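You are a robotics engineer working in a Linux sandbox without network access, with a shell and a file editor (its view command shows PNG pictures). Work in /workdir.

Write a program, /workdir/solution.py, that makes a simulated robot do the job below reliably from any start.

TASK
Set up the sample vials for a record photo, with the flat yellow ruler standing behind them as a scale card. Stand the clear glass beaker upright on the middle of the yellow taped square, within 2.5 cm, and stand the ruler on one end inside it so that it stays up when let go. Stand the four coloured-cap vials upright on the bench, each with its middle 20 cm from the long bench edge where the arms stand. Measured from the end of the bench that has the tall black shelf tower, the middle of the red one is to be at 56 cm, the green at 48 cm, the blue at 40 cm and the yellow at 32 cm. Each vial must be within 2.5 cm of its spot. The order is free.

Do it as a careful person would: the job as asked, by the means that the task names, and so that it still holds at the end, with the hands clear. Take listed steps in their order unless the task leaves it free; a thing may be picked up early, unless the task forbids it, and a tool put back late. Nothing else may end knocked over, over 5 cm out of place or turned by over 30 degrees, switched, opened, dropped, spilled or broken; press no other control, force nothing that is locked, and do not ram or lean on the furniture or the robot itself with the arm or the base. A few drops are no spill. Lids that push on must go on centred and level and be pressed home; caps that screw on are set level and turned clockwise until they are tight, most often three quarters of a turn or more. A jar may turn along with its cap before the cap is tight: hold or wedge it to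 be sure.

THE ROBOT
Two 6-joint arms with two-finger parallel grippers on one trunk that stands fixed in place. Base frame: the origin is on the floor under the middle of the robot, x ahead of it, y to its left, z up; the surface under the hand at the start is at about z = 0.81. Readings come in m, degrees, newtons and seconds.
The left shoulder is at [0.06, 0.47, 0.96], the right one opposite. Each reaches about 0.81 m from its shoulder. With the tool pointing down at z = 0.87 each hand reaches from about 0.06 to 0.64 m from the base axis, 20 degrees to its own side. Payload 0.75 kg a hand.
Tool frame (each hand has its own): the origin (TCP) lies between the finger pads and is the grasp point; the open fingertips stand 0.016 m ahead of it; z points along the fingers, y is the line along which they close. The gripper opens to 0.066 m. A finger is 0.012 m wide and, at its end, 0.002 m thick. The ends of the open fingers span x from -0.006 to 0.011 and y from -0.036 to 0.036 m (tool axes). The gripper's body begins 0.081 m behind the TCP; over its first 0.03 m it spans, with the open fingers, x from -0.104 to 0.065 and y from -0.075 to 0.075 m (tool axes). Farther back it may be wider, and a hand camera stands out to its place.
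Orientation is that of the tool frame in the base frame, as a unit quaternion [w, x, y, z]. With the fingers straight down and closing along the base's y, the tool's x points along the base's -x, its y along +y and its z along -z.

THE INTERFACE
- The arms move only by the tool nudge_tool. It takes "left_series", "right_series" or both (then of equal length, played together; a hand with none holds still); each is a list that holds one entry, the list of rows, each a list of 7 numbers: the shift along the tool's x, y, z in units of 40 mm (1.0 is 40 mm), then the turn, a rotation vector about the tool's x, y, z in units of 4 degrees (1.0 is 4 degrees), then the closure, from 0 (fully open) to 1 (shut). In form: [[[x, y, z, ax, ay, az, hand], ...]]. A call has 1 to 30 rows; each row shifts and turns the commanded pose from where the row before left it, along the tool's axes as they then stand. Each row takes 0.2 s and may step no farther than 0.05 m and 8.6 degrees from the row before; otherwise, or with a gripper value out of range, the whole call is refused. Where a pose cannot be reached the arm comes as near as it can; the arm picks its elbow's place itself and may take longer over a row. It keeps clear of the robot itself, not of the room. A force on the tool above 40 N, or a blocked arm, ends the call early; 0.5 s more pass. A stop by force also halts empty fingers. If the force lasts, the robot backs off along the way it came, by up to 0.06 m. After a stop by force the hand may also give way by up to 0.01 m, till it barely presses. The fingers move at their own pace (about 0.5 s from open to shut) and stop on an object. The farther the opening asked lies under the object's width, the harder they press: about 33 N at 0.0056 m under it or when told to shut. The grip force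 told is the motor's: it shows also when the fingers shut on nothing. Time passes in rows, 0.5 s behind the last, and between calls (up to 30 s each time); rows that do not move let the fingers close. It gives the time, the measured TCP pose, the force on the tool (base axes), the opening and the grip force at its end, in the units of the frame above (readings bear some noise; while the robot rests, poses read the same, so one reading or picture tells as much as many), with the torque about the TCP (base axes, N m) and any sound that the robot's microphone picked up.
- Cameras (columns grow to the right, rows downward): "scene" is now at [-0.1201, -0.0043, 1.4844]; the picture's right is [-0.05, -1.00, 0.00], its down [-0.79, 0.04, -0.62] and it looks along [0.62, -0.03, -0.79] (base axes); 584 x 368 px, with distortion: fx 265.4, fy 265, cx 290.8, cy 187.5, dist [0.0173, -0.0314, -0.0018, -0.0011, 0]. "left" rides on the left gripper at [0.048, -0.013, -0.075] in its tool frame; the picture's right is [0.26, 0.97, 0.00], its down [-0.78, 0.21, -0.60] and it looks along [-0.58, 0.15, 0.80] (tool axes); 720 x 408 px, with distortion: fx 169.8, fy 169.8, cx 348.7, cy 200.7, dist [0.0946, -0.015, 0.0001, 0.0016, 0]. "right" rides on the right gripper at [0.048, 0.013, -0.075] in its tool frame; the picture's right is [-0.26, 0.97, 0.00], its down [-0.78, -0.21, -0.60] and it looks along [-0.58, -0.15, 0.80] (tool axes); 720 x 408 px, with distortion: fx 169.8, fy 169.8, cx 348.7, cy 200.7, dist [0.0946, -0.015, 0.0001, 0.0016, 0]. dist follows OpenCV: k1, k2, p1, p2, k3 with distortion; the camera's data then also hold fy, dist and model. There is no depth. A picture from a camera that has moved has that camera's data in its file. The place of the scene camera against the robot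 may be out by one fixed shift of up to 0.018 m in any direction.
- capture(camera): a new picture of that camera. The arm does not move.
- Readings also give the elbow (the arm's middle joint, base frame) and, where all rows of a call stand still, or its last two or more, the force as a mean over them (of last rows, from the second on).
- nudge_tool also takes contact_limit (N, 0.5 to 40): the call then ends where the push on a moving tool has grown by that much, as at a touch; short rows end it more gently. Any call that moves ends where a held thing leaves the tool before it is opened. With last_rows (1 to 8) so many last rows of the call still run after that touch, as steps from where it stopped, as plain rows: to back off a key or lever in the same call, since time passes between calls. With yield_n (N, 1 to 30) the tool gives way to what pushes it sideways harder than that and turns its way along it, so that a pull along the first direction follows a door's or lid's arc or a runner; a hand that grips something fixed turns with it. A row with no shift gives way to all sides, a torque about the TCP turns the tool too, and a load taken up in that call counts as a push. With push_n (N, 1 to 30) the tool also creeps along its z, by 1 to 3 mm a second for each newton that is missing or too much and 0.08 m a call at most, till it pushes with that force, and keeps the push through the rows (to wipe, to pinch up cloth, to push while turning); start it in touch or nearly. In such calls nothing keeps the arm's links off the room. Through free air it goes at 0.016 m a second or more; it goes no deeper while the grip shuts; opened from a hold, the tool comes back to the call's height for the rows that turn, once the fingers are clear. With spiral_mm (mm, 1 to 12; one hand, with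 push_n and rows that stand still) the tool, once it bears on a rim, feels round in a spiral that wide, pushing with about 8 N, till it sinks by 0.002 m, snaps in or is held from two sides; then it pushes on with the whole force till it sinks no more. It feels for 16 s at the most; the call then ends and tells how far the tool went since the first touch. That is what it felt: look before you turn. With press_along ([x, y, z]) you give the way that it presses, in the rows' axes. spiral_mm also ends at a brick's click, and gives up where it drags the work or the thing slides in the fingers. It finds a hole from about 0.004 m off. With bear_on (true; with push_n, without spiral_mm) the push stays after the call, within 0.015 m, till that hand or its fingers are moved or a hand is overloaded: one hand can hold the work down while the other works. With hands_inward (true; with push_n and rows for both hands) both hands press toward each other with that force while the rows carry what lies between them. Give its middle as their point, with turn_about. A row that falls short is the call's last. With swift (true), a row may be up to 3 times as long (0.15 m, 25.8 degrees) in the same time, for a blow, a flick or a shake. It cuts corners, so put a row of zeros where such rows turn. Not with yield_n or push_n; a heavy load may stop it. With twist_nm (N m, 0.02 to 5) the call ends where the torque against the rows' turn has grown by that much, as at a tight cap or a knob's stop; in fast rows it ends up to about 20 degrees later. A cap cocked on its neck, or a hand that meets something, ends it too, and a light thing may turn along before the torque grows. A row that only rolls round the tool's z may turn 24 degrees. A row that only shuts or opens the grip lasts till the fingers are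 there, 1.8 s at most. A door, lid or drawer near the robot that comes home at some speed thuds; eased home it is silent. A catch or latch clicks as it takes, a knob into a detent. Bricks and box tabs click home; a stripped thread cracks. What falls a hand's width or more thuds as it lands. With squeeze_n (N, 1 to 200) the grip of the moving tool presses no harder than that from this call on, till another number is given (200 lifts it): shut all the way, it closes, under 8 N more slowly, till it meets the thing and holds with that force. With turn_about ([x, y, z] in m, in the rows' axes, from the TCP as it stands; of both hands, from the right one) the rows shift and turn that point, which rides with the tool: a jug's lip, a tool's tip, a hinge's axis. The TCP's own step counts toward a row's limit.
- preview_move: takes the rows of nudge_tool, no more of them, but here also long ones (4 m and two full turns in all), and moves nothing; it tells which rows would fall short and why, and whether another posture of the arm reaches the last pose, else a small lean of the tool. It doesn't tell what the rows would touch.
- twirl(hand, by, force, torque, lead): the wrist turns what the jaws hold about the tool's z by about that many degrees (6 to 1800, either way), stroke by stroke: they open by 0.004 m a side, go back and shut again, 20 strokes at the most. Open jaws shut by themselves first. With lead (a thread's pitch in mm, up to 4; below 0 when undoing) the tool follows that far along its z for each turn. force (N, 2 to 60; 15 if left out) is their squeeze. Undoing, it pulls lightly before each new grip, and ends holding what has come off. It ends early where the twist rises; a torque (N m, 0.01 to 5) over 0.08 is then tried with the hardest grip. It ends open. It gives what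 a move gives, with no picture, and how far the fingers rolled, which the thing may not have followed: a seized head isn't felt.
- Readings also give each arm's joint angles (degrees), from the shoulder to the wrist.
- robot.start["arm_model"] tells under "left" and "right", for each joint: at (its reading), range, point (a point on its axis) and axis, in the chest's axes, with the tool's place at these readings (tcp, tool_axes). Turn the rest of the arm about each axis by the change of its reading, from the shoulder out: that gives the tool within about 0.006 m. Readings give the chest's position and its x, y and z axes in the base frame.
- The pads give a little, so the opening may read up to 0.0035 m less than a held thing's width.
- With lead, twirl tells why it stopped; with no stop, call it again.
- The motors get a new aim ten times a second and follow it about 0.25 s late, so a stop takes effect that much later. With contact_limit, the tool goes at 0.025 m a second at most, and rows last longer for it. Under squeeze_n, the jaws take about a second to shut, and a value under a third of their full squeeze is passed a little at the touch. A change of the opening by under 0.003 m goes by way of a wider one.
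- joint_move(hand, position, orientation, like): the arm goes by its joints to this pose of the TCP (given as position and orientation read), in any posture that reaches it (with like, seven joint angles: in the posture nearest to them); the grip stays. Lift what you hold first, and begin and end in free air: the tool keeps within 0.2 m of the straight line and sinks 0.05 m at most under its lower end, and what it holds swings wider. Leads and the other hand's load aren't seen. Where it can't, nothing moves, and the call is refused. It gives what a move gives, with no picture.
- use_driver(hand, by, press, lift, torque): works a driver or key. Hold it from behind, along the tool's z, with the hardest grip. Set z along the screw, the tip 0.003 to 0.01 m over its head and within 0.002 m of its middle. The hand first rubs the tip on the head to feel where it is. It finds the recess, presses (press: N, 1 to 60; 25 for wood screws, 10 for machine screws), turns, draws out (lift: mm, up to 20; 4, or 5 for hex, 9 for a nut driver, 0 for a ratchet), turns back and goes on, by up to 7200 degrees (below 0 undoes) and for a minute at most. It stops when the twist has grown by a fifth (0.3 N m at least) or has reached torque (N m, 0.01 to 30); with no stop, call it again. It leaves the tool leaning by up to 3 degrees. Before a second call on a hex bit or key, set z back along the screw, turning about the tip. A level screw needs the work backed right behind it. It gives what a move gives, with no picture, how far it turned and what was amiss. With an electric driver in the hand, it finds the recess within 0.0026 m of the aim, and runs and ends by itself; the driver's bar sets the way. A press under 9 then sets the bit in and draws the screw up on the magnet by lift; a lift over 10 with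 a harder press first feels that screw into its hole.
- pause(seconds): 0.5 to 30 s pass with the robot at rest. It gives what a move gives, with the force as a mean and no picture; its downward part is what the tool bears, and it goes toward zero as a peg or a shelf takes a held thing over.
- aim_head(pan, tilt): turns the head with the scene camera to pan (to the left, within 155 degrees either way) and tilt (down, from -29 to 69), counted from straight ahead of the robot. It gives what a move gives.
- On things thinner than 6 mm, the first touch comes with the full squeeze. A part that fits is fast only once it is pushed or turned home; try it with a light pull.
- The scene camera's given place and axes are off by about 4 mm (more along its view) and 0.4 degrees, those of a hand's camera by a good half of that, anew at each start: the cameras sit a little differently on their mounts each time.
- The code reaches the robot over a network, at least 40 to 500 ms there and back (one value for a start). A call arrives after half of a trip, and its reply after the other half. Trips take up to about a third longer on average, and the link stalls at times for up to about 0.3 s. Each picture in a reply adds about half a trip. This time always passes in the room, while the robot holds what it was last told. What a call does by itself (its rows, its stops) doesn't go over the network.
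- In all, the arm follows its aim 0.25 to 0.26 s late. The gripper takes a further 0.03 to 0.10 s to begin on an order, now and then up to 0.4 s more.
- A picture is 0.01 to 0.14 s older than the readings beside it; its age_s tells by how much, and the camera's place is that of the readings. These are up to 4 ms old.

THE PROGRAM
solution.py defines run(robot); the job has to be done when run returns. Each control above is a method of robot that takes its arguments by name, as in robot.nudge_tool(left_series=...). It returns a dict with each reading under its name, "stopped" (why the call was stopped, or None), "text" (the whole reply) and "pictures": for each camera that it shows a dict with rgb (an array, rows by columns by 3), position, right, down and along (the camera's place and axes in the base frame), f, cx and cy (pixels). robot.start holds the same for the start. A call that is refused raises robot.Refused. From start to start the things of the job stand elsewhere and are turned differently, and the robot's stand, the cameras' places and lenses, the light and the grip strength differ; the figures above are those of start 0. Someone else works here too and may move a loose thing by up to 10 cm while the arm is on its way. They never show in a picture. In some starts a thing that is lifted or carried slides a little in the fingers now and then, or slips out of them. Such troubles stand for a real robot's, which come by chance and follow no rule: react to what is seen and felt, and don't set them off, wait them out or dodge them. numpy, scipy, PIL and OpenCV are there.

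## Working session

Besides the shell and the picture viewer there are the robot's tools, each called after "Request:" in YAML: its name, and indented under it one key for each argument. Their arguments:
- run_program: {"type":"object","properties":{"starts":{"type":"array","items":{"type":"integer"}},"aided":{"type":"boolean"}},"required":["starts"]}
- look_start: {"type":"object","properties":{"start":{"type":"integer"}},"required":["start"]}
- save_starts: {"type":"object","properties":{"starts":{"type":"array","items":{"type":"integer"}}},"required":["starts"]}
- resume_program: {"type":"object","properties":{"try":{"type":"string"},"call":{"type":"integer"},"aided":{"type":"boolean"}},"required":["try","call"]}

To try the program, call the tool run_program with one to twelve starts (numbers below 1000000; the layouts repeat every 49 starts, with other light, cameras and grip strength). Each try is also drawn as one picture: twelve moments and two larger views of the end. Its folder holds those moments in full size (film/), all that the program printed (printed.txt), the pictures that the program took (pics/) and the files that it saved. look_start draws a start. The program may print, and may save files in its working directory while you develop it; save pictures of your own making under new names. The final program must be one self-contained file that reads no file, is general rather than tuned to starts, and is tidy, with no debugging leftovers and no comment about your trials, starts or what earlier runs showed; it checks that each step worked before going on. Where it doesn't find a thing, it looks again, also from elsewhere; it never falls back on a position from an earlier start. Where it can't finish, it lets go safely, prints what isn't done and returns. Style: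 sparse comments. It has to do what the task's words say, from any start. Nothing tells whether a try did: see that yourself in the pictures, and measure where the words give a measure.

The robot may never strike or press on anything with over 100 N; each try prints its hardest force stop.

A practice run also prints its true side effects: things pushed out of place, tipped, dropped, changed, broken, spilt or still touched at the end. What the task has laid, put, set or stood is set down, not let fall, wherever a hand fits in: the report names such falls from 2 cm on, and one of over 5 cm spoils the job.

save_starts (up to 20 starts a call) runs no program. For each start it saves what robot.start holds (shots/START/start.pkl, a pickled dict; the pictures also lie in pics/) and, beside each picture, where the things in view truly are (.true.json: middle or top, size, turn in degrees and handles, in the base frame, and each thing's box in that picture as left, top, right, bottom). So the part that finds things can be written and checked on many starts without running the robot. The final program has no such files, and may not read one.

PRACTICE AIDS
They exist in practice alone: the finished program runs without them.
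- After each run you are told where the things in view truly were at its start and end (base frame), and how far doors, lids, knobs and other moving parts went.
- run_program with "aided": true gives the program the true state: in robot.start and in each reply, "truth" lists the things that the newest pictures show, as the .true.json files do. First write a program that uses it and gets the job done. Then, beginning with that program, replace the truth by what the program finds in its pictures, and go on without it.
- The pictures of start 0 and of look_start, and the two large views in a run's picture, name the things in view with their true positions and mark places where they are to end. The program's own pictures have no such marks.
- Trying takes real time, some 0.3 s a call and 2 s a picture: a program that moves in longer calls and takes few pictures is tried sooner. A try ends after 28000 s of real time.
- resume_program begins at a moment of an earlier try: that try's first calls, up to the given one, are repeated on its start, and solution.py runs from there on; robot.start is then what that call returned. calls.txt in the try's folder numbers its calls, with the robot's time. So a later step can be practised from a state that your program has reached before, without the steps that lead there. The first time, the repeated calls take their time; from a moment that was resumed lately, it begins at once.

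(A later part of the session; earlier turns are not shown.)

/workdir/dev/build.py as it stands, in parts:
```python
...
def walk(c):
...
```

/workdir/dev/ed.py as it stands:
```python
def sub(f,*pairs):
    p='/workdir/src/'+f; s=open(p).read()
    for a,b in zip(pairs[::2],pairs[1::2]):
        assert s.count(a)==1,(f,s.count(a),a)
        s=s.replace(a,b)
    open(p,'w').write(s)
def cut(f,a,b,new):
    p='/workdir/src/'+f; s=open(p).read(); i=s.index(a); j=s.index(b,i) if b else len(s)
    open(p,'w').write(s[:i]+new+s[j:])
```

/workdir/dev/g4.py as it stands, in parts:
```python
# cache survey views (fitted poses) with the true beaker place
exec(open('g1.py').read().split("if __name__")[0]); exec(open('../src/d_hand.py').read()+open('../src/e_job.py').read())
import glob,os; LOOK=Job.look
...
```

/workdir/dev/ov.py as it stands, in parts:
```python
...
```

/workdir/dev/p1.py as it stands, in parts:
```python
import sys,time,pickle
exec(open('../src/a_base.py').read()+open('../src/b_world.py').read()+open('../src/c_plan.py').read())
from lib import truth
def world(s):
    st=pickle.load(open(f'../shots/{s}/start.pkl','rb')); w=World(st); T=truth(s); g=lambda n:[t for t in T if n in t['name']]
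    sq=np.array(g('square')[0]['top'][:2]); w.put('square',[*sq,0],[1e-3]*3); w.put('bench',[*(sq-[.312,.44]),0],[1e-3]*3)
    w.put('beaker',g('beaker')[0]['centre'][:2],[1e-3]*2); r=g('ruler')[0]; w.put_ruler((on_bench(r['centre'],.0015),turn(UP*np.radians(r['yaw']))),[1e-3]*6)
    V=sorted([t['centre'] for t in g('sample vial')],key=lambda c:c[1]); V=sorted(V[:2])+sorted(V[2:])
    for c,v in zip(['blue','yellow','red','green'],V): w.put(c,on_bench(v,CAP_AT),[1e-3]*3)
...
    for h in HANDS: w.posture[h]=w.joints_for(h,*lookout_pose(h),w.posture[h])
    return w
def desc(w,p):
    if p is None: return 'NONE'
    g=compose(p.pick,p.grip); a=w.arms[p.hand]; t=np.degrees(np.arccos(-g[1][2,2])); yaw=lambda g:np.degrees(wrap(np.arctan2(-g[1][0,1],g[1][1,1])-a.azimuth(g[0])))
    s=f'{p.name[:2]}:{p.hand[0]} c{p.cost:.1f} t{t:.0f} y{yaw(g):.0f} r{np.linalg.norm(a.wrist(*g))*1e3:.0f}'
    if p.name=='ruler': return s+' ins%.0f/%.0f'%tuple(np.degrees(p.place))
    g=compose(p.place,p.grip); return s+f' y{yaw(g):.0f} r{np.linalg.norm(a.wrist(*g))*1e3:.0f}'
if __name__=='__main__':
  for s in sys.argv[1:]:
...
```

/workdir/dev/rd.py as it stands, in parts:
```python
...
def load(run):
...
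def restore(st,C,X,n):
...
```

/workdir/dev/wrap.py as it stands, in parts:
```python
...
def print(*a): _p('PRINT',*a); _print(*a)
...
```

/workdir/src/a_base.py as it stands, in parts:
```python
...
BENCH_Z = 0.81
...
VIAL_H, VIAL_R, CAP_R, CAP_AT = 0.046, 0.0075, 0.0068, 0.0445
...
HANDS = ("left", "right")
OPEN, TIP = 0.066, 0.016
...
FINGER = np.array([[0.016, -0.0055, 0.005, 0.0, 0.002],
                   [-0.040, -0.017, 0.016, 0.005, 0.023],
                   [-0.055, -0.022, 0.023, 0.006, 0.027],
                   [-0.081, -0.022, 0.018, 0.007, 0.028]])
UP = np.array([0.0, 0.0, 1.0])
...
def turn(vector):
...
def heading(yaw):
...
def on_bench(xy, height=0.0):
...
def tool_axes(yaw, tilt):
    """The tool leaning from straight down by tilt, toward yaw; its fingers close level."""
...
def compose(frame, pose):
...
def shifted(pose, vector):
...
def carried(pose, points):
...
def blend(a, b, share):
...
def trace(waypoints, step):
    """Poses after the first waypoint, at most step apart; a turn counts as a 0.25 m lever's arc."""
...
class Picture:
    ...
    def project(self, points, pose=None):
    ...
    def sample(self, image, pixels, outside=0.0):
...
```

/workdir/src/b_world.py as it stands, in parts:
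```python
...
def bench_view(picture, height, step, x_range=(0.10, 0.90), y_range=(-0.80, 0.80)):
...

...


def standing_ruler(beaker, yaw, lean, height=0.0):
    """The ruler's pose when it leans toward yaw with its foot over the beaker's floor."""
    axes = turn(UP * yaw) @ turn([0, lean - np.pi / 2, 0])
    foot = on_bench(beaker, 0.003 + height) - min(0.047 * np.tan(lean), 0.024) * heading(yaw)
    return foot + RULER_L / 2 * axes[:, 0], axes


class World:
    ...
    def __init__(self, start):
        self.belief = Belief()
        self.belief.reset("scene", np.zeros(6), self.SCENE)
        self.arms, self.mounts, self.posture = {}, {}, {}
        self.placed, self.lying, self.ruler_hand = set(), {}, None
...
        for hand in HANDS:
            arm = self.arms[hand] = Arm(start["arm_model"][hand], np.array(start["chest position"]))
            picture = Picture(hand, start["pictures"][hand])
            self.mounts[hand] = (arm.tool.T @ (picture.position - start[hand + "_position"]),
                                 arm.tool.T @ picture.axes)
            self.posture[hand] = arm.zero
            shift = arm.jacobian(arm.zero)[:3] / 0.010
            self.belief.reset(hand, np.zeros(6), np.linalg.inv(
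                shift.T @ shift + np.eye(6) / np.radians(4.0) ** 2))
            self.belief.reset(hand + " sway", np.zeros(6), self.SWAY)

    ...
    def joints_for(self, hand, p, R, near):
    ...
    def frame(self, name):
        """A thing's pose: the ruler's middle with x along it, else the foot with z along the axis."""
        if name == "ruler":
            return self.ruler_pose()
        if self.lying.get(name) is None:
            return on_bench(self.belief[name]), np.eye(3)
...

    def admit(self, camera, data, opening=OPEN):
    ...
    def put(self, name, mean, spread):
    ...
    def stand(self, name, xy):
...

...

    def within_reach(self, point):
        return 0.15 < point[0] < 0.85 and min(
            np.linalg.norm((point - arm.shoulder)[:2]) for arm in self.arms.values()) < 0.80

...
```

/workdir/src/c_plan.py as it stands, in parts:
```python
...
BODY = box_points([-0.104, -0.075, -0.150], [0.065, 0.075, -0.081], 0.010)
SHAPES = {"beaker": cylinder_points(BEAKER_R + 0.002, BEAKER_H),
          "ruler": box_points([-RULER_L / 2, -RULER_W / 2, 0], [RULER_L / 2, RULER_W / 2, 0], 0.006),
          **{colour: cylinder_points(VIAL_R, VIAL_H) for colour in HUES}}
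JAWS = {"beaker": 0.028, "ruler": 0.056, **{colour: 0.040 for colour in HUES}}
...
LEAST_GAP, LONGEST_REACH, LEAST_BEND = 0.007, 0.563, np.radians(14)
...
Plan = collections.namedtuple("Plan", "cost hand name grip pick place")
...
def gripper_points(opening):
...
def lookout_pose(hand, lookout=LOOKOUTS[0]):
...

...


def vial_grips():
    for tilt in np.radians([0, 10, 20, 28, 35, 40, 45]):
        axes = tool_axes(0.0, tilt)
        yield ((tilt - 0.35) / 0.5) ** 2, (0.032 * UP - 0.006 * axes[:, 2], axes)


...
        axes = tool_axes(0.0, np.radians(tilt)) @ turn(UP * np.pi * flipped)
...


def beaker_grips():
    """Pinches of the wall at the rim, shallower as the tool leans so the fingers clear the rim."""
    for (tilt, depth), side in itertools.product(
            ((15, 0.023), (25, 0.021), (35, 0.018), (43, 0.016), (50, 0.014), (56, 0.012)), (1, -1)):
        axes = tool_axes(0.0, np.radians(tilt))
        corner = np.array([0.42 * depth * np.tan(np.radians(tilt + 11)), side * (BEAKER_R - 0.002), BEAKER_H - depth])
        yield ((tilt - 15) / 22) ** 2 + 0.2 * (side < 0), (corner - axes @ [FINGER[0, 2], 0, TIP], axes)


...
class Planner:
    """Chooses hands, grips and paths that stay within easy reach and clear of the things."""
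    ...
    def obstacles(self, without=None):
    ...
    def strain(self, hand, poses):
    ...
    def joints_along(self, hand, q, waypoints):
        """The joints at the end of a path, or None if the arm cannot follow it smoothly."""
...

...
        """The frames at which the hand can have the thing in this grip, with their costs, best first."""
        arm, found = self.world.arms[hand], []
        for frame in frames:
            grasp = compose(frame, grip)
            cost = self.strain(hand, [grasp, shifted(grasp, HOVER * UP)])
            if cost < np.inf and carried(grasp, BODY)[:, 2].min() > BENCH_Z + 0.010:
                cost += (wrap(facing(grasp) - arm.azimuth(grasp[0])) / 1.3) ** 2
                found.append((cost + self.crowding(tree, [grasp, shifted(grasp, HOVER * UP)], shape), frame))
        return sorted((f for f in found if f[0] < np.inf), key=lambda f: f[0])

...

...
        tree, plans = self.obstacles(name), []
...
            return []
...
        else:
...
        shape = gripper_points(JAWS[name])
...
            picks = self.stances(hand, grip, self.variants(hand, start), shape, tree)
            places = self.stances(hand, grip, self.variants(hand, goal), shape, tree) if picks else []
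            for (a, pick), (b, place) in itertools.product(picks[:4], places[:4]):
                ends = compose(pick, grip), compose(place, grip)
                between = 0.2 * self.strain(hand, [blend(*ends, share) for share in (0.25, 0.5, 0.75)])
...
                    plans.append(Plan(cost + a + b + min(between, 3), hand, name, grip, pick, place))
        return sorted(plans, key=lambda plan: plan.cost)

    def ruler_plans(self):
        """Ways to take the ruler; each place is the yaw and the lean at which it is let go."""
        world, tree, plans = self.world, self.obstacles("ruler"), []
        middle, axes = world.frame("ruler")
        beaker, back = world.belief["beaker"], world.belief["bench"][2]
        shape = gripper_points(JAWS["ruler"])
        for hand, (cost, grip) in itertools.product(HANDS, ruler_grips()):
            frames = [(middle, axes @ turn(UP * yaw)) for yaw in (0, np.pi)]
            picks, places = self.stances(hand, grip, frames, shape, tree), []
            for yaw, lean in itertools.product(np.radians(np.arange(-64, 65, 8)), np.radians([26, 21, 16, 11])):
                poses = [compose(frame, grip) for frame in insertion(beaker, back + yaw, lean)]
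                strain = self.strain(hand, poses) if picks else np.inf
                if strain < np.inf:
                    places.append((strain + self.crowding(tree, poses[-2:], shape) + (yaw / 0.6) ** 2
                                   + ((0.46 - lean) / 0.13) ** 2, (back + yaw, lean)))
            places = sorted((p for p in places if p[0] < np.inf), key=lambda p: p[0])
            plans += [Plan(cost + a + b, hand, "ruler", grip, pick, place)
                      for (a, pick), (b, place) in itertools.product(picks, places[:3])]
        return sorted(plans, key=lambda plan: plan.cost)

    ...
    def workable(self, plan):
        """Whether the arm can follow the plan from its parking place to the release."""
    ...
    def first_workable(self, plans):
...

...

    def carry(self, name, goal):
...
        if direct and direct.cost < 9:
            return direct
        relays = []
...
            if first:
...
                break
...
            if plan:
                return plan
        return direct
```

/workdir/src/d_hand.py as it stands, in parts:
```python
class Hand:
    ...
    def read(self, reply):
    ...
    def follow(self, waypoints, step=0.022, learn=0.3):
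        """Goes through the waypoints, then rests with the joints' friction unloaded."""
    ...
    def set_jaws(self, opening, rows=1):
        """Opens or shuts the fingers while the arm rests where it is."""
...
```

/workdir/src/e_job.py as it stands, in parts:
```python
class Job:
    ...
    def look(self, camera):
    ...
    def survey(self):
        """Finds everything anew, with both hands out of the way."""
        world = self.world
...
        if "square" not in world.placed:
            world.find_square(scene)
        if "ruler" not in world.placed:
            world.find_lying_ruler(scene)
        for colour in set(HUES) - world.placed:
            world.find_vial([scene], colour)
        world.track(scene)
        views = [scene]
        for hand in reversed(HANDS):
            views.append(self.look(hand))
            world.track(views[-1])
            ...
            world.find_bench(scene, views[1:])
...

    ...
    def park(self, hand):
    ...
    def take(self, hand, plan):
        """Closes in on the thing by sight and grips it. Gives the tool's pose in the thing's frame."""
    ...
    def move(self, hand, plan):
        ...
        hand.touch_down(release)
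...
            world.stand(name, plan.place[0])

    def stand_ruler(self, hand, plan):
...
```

```bash
cd /workdir/dev; grep -n "def ruler_grips" -A8 ../src/c_plan.py; grep -n "def loaded_shape" -A6 ../src/c_plan.py; python3 - <<'E'
from ed import *
sub('b_world.py','''        axis = heading(self.lying[name])
        return (on_bench(self.belief[name], VIAL_R) - (CAP_AT - 0.003) * axis,
                np.column_stack([-UP, np.cross(UP, axis), axis]))
''','''        return lying_vial(self.belief[name], self.lying[name], CAP_AT - 0.003)
''','''def standing_ruler(''','''def lying_vial(xy, yaw, from_foot):
    """The frame of a fallen vial whose cap points to yaw: x down, z along it."""
    axis = heading(yaw)
    return on_bench(xy, VIAL_R) - from_foot * axis, np.column_stack([-UP, np.cross(UP, axis), axis])


def standing_ruler(''',
'''        self.false_beakers = []
''','''        self.false_beakers, self.overview = [], None
''',
'''    def within_reach(self, point):''','''    def is_bare(self, spot):
        """Whether the last overview shows nothing but dark bench round the spot."""
        picture = self.overview
        disc = on_bench(spot) + np.vstack([r * heading(np.arange(24) * np.pi / 12) for r in (0.015, 0.03, 0.045)])
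        bench = np.median(picture.sample(picture.light, bench_view(picture, 0.0, 0.02, (0.3, 0.6), (-0.3, 0.3))[2]))
        return np.mean(picture.sample(picture.light, picture.project(disc)) > bench + 0.8) < 0.03

    def within_reach(self, point):''')
cut('c_plan.py','def fallen_vial_grips','def beaker_grips','''def fallen_vial_grips(raising):
    """Grips with the fingers' corner at the bench: slanted to raise the vial, else from above."""
    slants = ((52, 0), (56, 0), (44, 1), (40, 1)) if raising else ((90, 0), (110, 0), (90, 1), (70, 1))
    for tilt, flipped in slants:
        axes = tool_axes(0.0, np.radians(tilt)) @ turn(UP * np.pi * flipped)
        corner = max((axes @ [x, 0, TIP] for x in FINGER[0, 1:3]), key=lambda point: point[0])
        yield 0.0, (np.array([VIAL_R - 0.001, 0, 0.021]) - corner, axes)


''')
cut('c_plan.py','    def upright_frames','    def ruler_plans','''    def variants(self, hand, frame):
        """An upright thing may be approached from any side."""
        if not is_upright(frame):
            return [frame]
        azimuth = self.world.arms[hand].azimuth(frame[0])
        return [(frame[0], turn(UP * (azimuth + yaw))) for yaw in np.radians(np.arange(-168, 181, 12))]

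    def carries(self, name, start, goal):
        """Ways to take a vial or the beaker from one frame to another, cheapest first."""
        tree, plans = self.obstacles(name), []
        if tree.query(carried(goal, SHAPES[name]))[0].min() < LEAST_GAP:
            return []
        if is_upright(start):
            grips = beaker_grips() if name == "beaker" else vial_grips()
        else:
            grips = fallen_vial_grips(is_upright(goal))
        shape = gripper_points(JAWS[name])
        for hand, (cost, grip) in itertools.product(HANDS, grips):
            picks = self.stances(hand, name, grip, self.variants(hand, start), shape, tree)
            places = self.stances(hand, name, grip, self.variants(hand, goal), shape, tree) if picks else []
            for (a, pick), (b, place) in itertools.product(picks[:4], places[:4]):
                ends = compose(pick, grip), compose(place, grip)
                between = 0.2 * self.strain(hand, [blend(*ends, share) for share in (0.25, 0.5, 0.75)])
                if between < np.inf or not is_upright(start):
                    plans.append(Plan(cost + a + b + min(between, 3), hand, name, grip, pick, place))
        return sorted(plans, key=lambda plan: plan.cost)

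''')
cut('c_plan.py','    def free_spots',None,'''    def stopovers(self, name, start):
        """Frames on bare bench between the arms; a fallen vial may also lie with its cap to a shoulder."""
        tree, bench, frames = self.obstacles(name), self.world.belief["bench"], []
        for depth, y in itertools.product((0.08, 0.14, 0.20, 0.25), np.arange(-3, 4) * 0.06):
            spot = on_bench([bench[0] + depth, y])
            if self.world.is_bare(spot) and tree.query(spot + SHAPES[name])[0].min() > 0.03:
                frames.append((spot, np.eye(3)))
                if not is_upright(start):
                    frames += [lying_vial(spot, arm.azimuth(spot) + np.pi, 0.021) for arm in self.world.arms.values()]
        return [frame for frame in frames
                if np.linalg.norm(frame[0] - start[0]) > 0.03 or not is_upright(start)]

    def carry(self, name, goal):
        """The best plan to stand a thing on the goal, or the first of two such plans."""
        start, goal = self.world.frame(name), (on_bench(goal), np.eye(3))
        direct = self.first_workable(self.carries(name, start, goal))
        if direct and direct.cost < 9:
            return direct
        relays = []
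        for stop in self.stopovers(name, start):
            second = self.carries(name, stop, goal)
            first = second and self.carries(name, start, stop)
            if first:
                relays.append((first[0].cost + second[0].cost + 4, first, second))
        for cost, first, second in sorted(relays, key=lambda relay: relay[0])[:12]:
            if direct and direct.cost < cost:
                break
            plan = self.first_workable(second[:6]) and self.first_workable(first[:6])
            if plan:
                return plan
        return direct
''')
sub('c_plan.py','def vial_grips():','''def is_upright(frame):
    return frame[1][2, 2] > 0.5


def vial_grips():''',
'def stances(self, hand, name, grip, frames, shape, tree):','def stances(self, hand, grip, frames, shape, tree):',
'picks = self.stances(hand, name, grip,','picks = self.stances(hand, grip,',
'places = self.stances(hand, name, grip,','places = self.stances(hand, grip,',
'self.stances(hand, "ruler", grip,','self.stances(hand, grip,')
sub('e_job.py','''        scene = self.look("scene")
        if "square" not''','''        scene = world.overview = self.look("scene")
        if "square" not''','''        world.stand(name, plan.place[0])
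''','''        if is_upright(plan.place):
            world.stand(name, plan.place[0])
''')
E
sed -i "s/for k,v in s.world.__dict__.items() if k not in('arms',)/for k,v in s.world.__dict__.items() if k not in('arms','overview')/" wrap.py
python3 - <<'E'
s=open('p1.py').read()
s=s.replace("    for h in HANDS: w.posture","    w.overview=w.admit('scene',st['pictures']['scene']); w.is_bare=lambda spot:True\n    for h in HANDS: w.posture")
open('p1.py','w').write(s)
E
python3 build.py; (timeout 560 python3 p3.py 1 > /tmp/p3a.txt &  timeout 560 python3 p3.py 3 > /tmp/p3b.txt; wait); cat /tmp/p3a.txt /tmp/p3b.txt
```

```text
68:def ruler_grips():
69-    """Grips across the ruler's middle with the fingertips on the bench; its +x end will be on top."""
70-    for tilt in np.radians([0, 8, 16, 24, 32]):
71-        axes = tool_axes(0.0, tilt)
72-        yield (tilt / 0.22) ** 2, ((FINGER[0, 2] * np.sin(tilt) - RULER_T / 2) * UP - TIP * axes[:, 2], axes)
73-
74-
75-def insertion(beaker, yaw, lean):
76-    """The ruler's poses: short of the beaker, over it, inside it, on its floor, leaning."""
194:    def loaded_shape(self, name, grip):
195-        """The gripper with the thing in it; the ruler may swing between the pads."""
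196-        swings = (-0.4, 0, 0.4) if name == "ruler" else (0,)
197-        return np.vstack([gripper_points(0.02)]
198-                         + [(SHAPES[name] @ turn([0, swing, 0]) - grip[0]) @ grip[1] for swing in swings])
199-
200-    def workable(self, plan):
built 1583 lines
[437.  35.] l3T - l5 l3T l3 r10* l4T l2T 6.6s
[382. -10.] r3T r2T l4T l3T r3 r3T l2T l1T 9.9s
[492. 190.] l1T l2T l3 l6 l4 l4T l1T l1T 6.2s
[ 512. -260.] r1T r1T r1T r3T r5 r5 r3 r2T 7.8s
[ 572. -130.] - - - - - r6 r7 - 5.2s
[487.  35.] - - l7 l6T l5 - - l5T 17.8s
[432. -10.] r6T r3T - l5T r4 r4T - l4T 9.2s
[542. 190.] l1T l5T l3 l5 l5 l7T l3T l1T 3.2s
[ 562. -260.] r1T r1T r3T r4T r5 r5 r3 r3T 4.2s
[ 622. -130.] - - - - - r7 - - 4.3s
```

```bash
cd /workdir/dev; cat > x2.py <<'E'

_prep=Job.prepare
def _tip(self):
    _prep(self); w=self.world; rng=np.random.default_rng(int(abs(self.robot.start['left_position'][0])*1e4))
    for c in ('blue','red','yellow','green'):
        self.survey(); plan=self.planner.carry(c,self.goal(c))
        if not plan: continue
        hand=self.hands[plan.hand]
        try:
            self.take(hand,plan); p,R=hand.pose
            hand.follow([(p+0.015*UP,R)],0.008)
            for _ in range(20):
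                pose=(p+0.015*UP,turn(0.45*heading(rng.uniform(0,6.28)))@R)
                if self.planner.joints_along(hand.name,hand.q,[hand.pose,pose]) is not None and carried(pose,BODY)[:,2].min()>BENCH_Z+.035: break
            hand.follow([pose],0.012); hand.set_jaws(0.05,1); hand.follow([shifted(hand.pose,.05*UP)],.01)
        except Trouble as t: print('exp',t)
        w.placed.discard(c); self.park(hand)
Job.prepare=_tip
Job.ORDER=("blue","yellow","green","red")
E
python3 build.py x2.py
```

```text
built 1602 lines
```

Request:
run_program:
  starts: [1,5]
  aided: true

```text
start 1: the program ran to its end; ended at 465 s after 222 calls; force stops 0; side effects: none; picture: runs/013_start1/film.png
truly, at the start (base frame, m): sample vial middle [0.429, 0.205, 0.833], turned -17.0 degrees; black bench top [0.588, 0.165, 0.81], turned -90.0 degrees; sample vial middle [0.518, 0.198, 0.833], turned -54.0 degrees; lab beaker middle [0.576, -0.223, 0.857], turned -51.0 degrees; yellow taped square top [0.542, -0.01, 0.81], turned -90.0 degrees; ruler middle [0.342, 0.014, 0.811], turned 100.0 degrees; sample vial middle [0.407, -0.262, 0.833], turned -69.0 degrees; sample vial middle [0.482, -0.233, 0.833], turned -28.0 degrees; microplate lid middle [0.602, 0.14, 0.823], turned -90.0 degrees; microplate middle [0.602, 0.14, 0.817], turned -90.0 degrees
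truly, at the end (base frame, m): sample vial middle [0.433, 0.104, 0.833], turned -120.0 degrees; black bench top [0.588, 0.165, 0.81], turned -90.0 degrees; sample vial middle [0.435, 0.026, 0.833], turned 12.0 degrees; lab beaker middle [0.576, -0.223, 0.857], turned -51.0 degrees; yellow taped square top [0.542, -0.01, 0.81], turned -90.0 degrees; ruler middle [0.342, 0.014, 0.811], turned 100.0 degrees; sample vial middle [0.434, -0.044, 0.833], turned -121.0 degrees; sample vial middle [0.433, -0.124, 0.833], turned -15.0 degrees; microplate middle [0.61, 0.485, 0.817], turned -88.0 degrees; vial rack middle [0.615, 0.31, 0.824], turned -90.0 degrees; twenty gram test weight middle [0.61, 0.626, 0.827], turned -90.0 degrees
truly, parts that move: clamp valve turns from 0 (shut) to 90 (open) degrees: 0 at the start, 0 to 0 on the way, 0 at the end; air pump switch turns from 0 (shut) to 90 (open) degrees: 0 at the start, 0 to 0 on the way, 0 at the end; emergency stop slides from 0 (shut) to 6 (open) mm: 0 at the start, 0 to 0 on the way, 0 at the end; front clamp jaw slides from -1 (shut) to 3 (open) mm: -1.1 at the start, -1.1 to -1.1 on the way, -1.1 at the end
everything is in place

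start 5: the program ran to its end; ended at 503 s after 244 calls; force stops 0; side effects: none; picture: runs/013_start5/film.png
truly, at the start (base frame, m): sample vial middle [0.399, 0.301, 0.833], turned -89.0 degrees; black bench top [0.588, 0.265, 0.81], turned -90.0 degrees; sample vial middle [0.483, 0.277, 0.833], turned -168.0 degrees; lab beaker middle [0.579, -0.147, 0.857], turned -131.0 degrees; yellow taped square top [0.542, 0.09, 0.81], turned -90.0 degrees; ruler middle [0.33, 0.094, 0.811], turned 85.0 degrees; sample vial middle [0.396, -0.155, 0.833], turned -166.0 degrees; sample vial middle [0.458, -0.157, 0.833], turned -140.0 degrees; microplate lid middle [0.588, 0.24, 0.823], turned -90.0 degrees
truly, at the end (base frame, m): sample vial middle [0.442, 0.214, 0.833], turned 10.0 degrees; black bench top [0.588, 0.265, 0.81], turned -90.0 degrees; sample vial middle [0.432, 0.136, 0.833], turned -60.0 degrees; lab beaker middle [0.579, -0.147, 0.857], turned -131.0 degrees; yellow taped square top [0.542, 0.09, 0.81], turned -90.0 degrees; ruler middle [0.33, 0.094, 0.811], turned 85.0 degrees; sample vial middle [0.437, 0.057, 0.833], turned -76.0 degrees; sample vial middle [0.437, -0.024, 0.833], turned 21.0 degrees; vial rack middle [0.601, 0.41, 0.824], turned -90.0 degrees; microplate lid middle [0.588, 0.24, 0.823], turned -90.0 degrees; microplate middle [0.588, 0.24, 0.817], turned -90.0 degrees; microplate middle [0.596, 0.585, 0.817], turned -88.0 degrees
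truly, parts that move: clamp valve turns from 0 (shut) to 90 (open) degrees: 0 at the start, 0 to 0 on the way, 0 at the end; air pump switch turns from 0 (shut) to 90 (open) degrees: 0 at the start, 0 to 0 on the way, 0 at the end; front clamp jaw slides from -1 (shut) to 3 (open) mm: -1.1 at the start, -1.1 to -1.1 on the way, -1.1 at the end; emergency stop slides from 0 (shut) to 6 (open) mm: 0 at the start, 0 to 0 on the way, 0 at the end; shaker heat dial turns from -60 (shut) to 60 (open) degrees: -60 at the start, -60 to -60 on the way, -60 at the end
everything is in place
```

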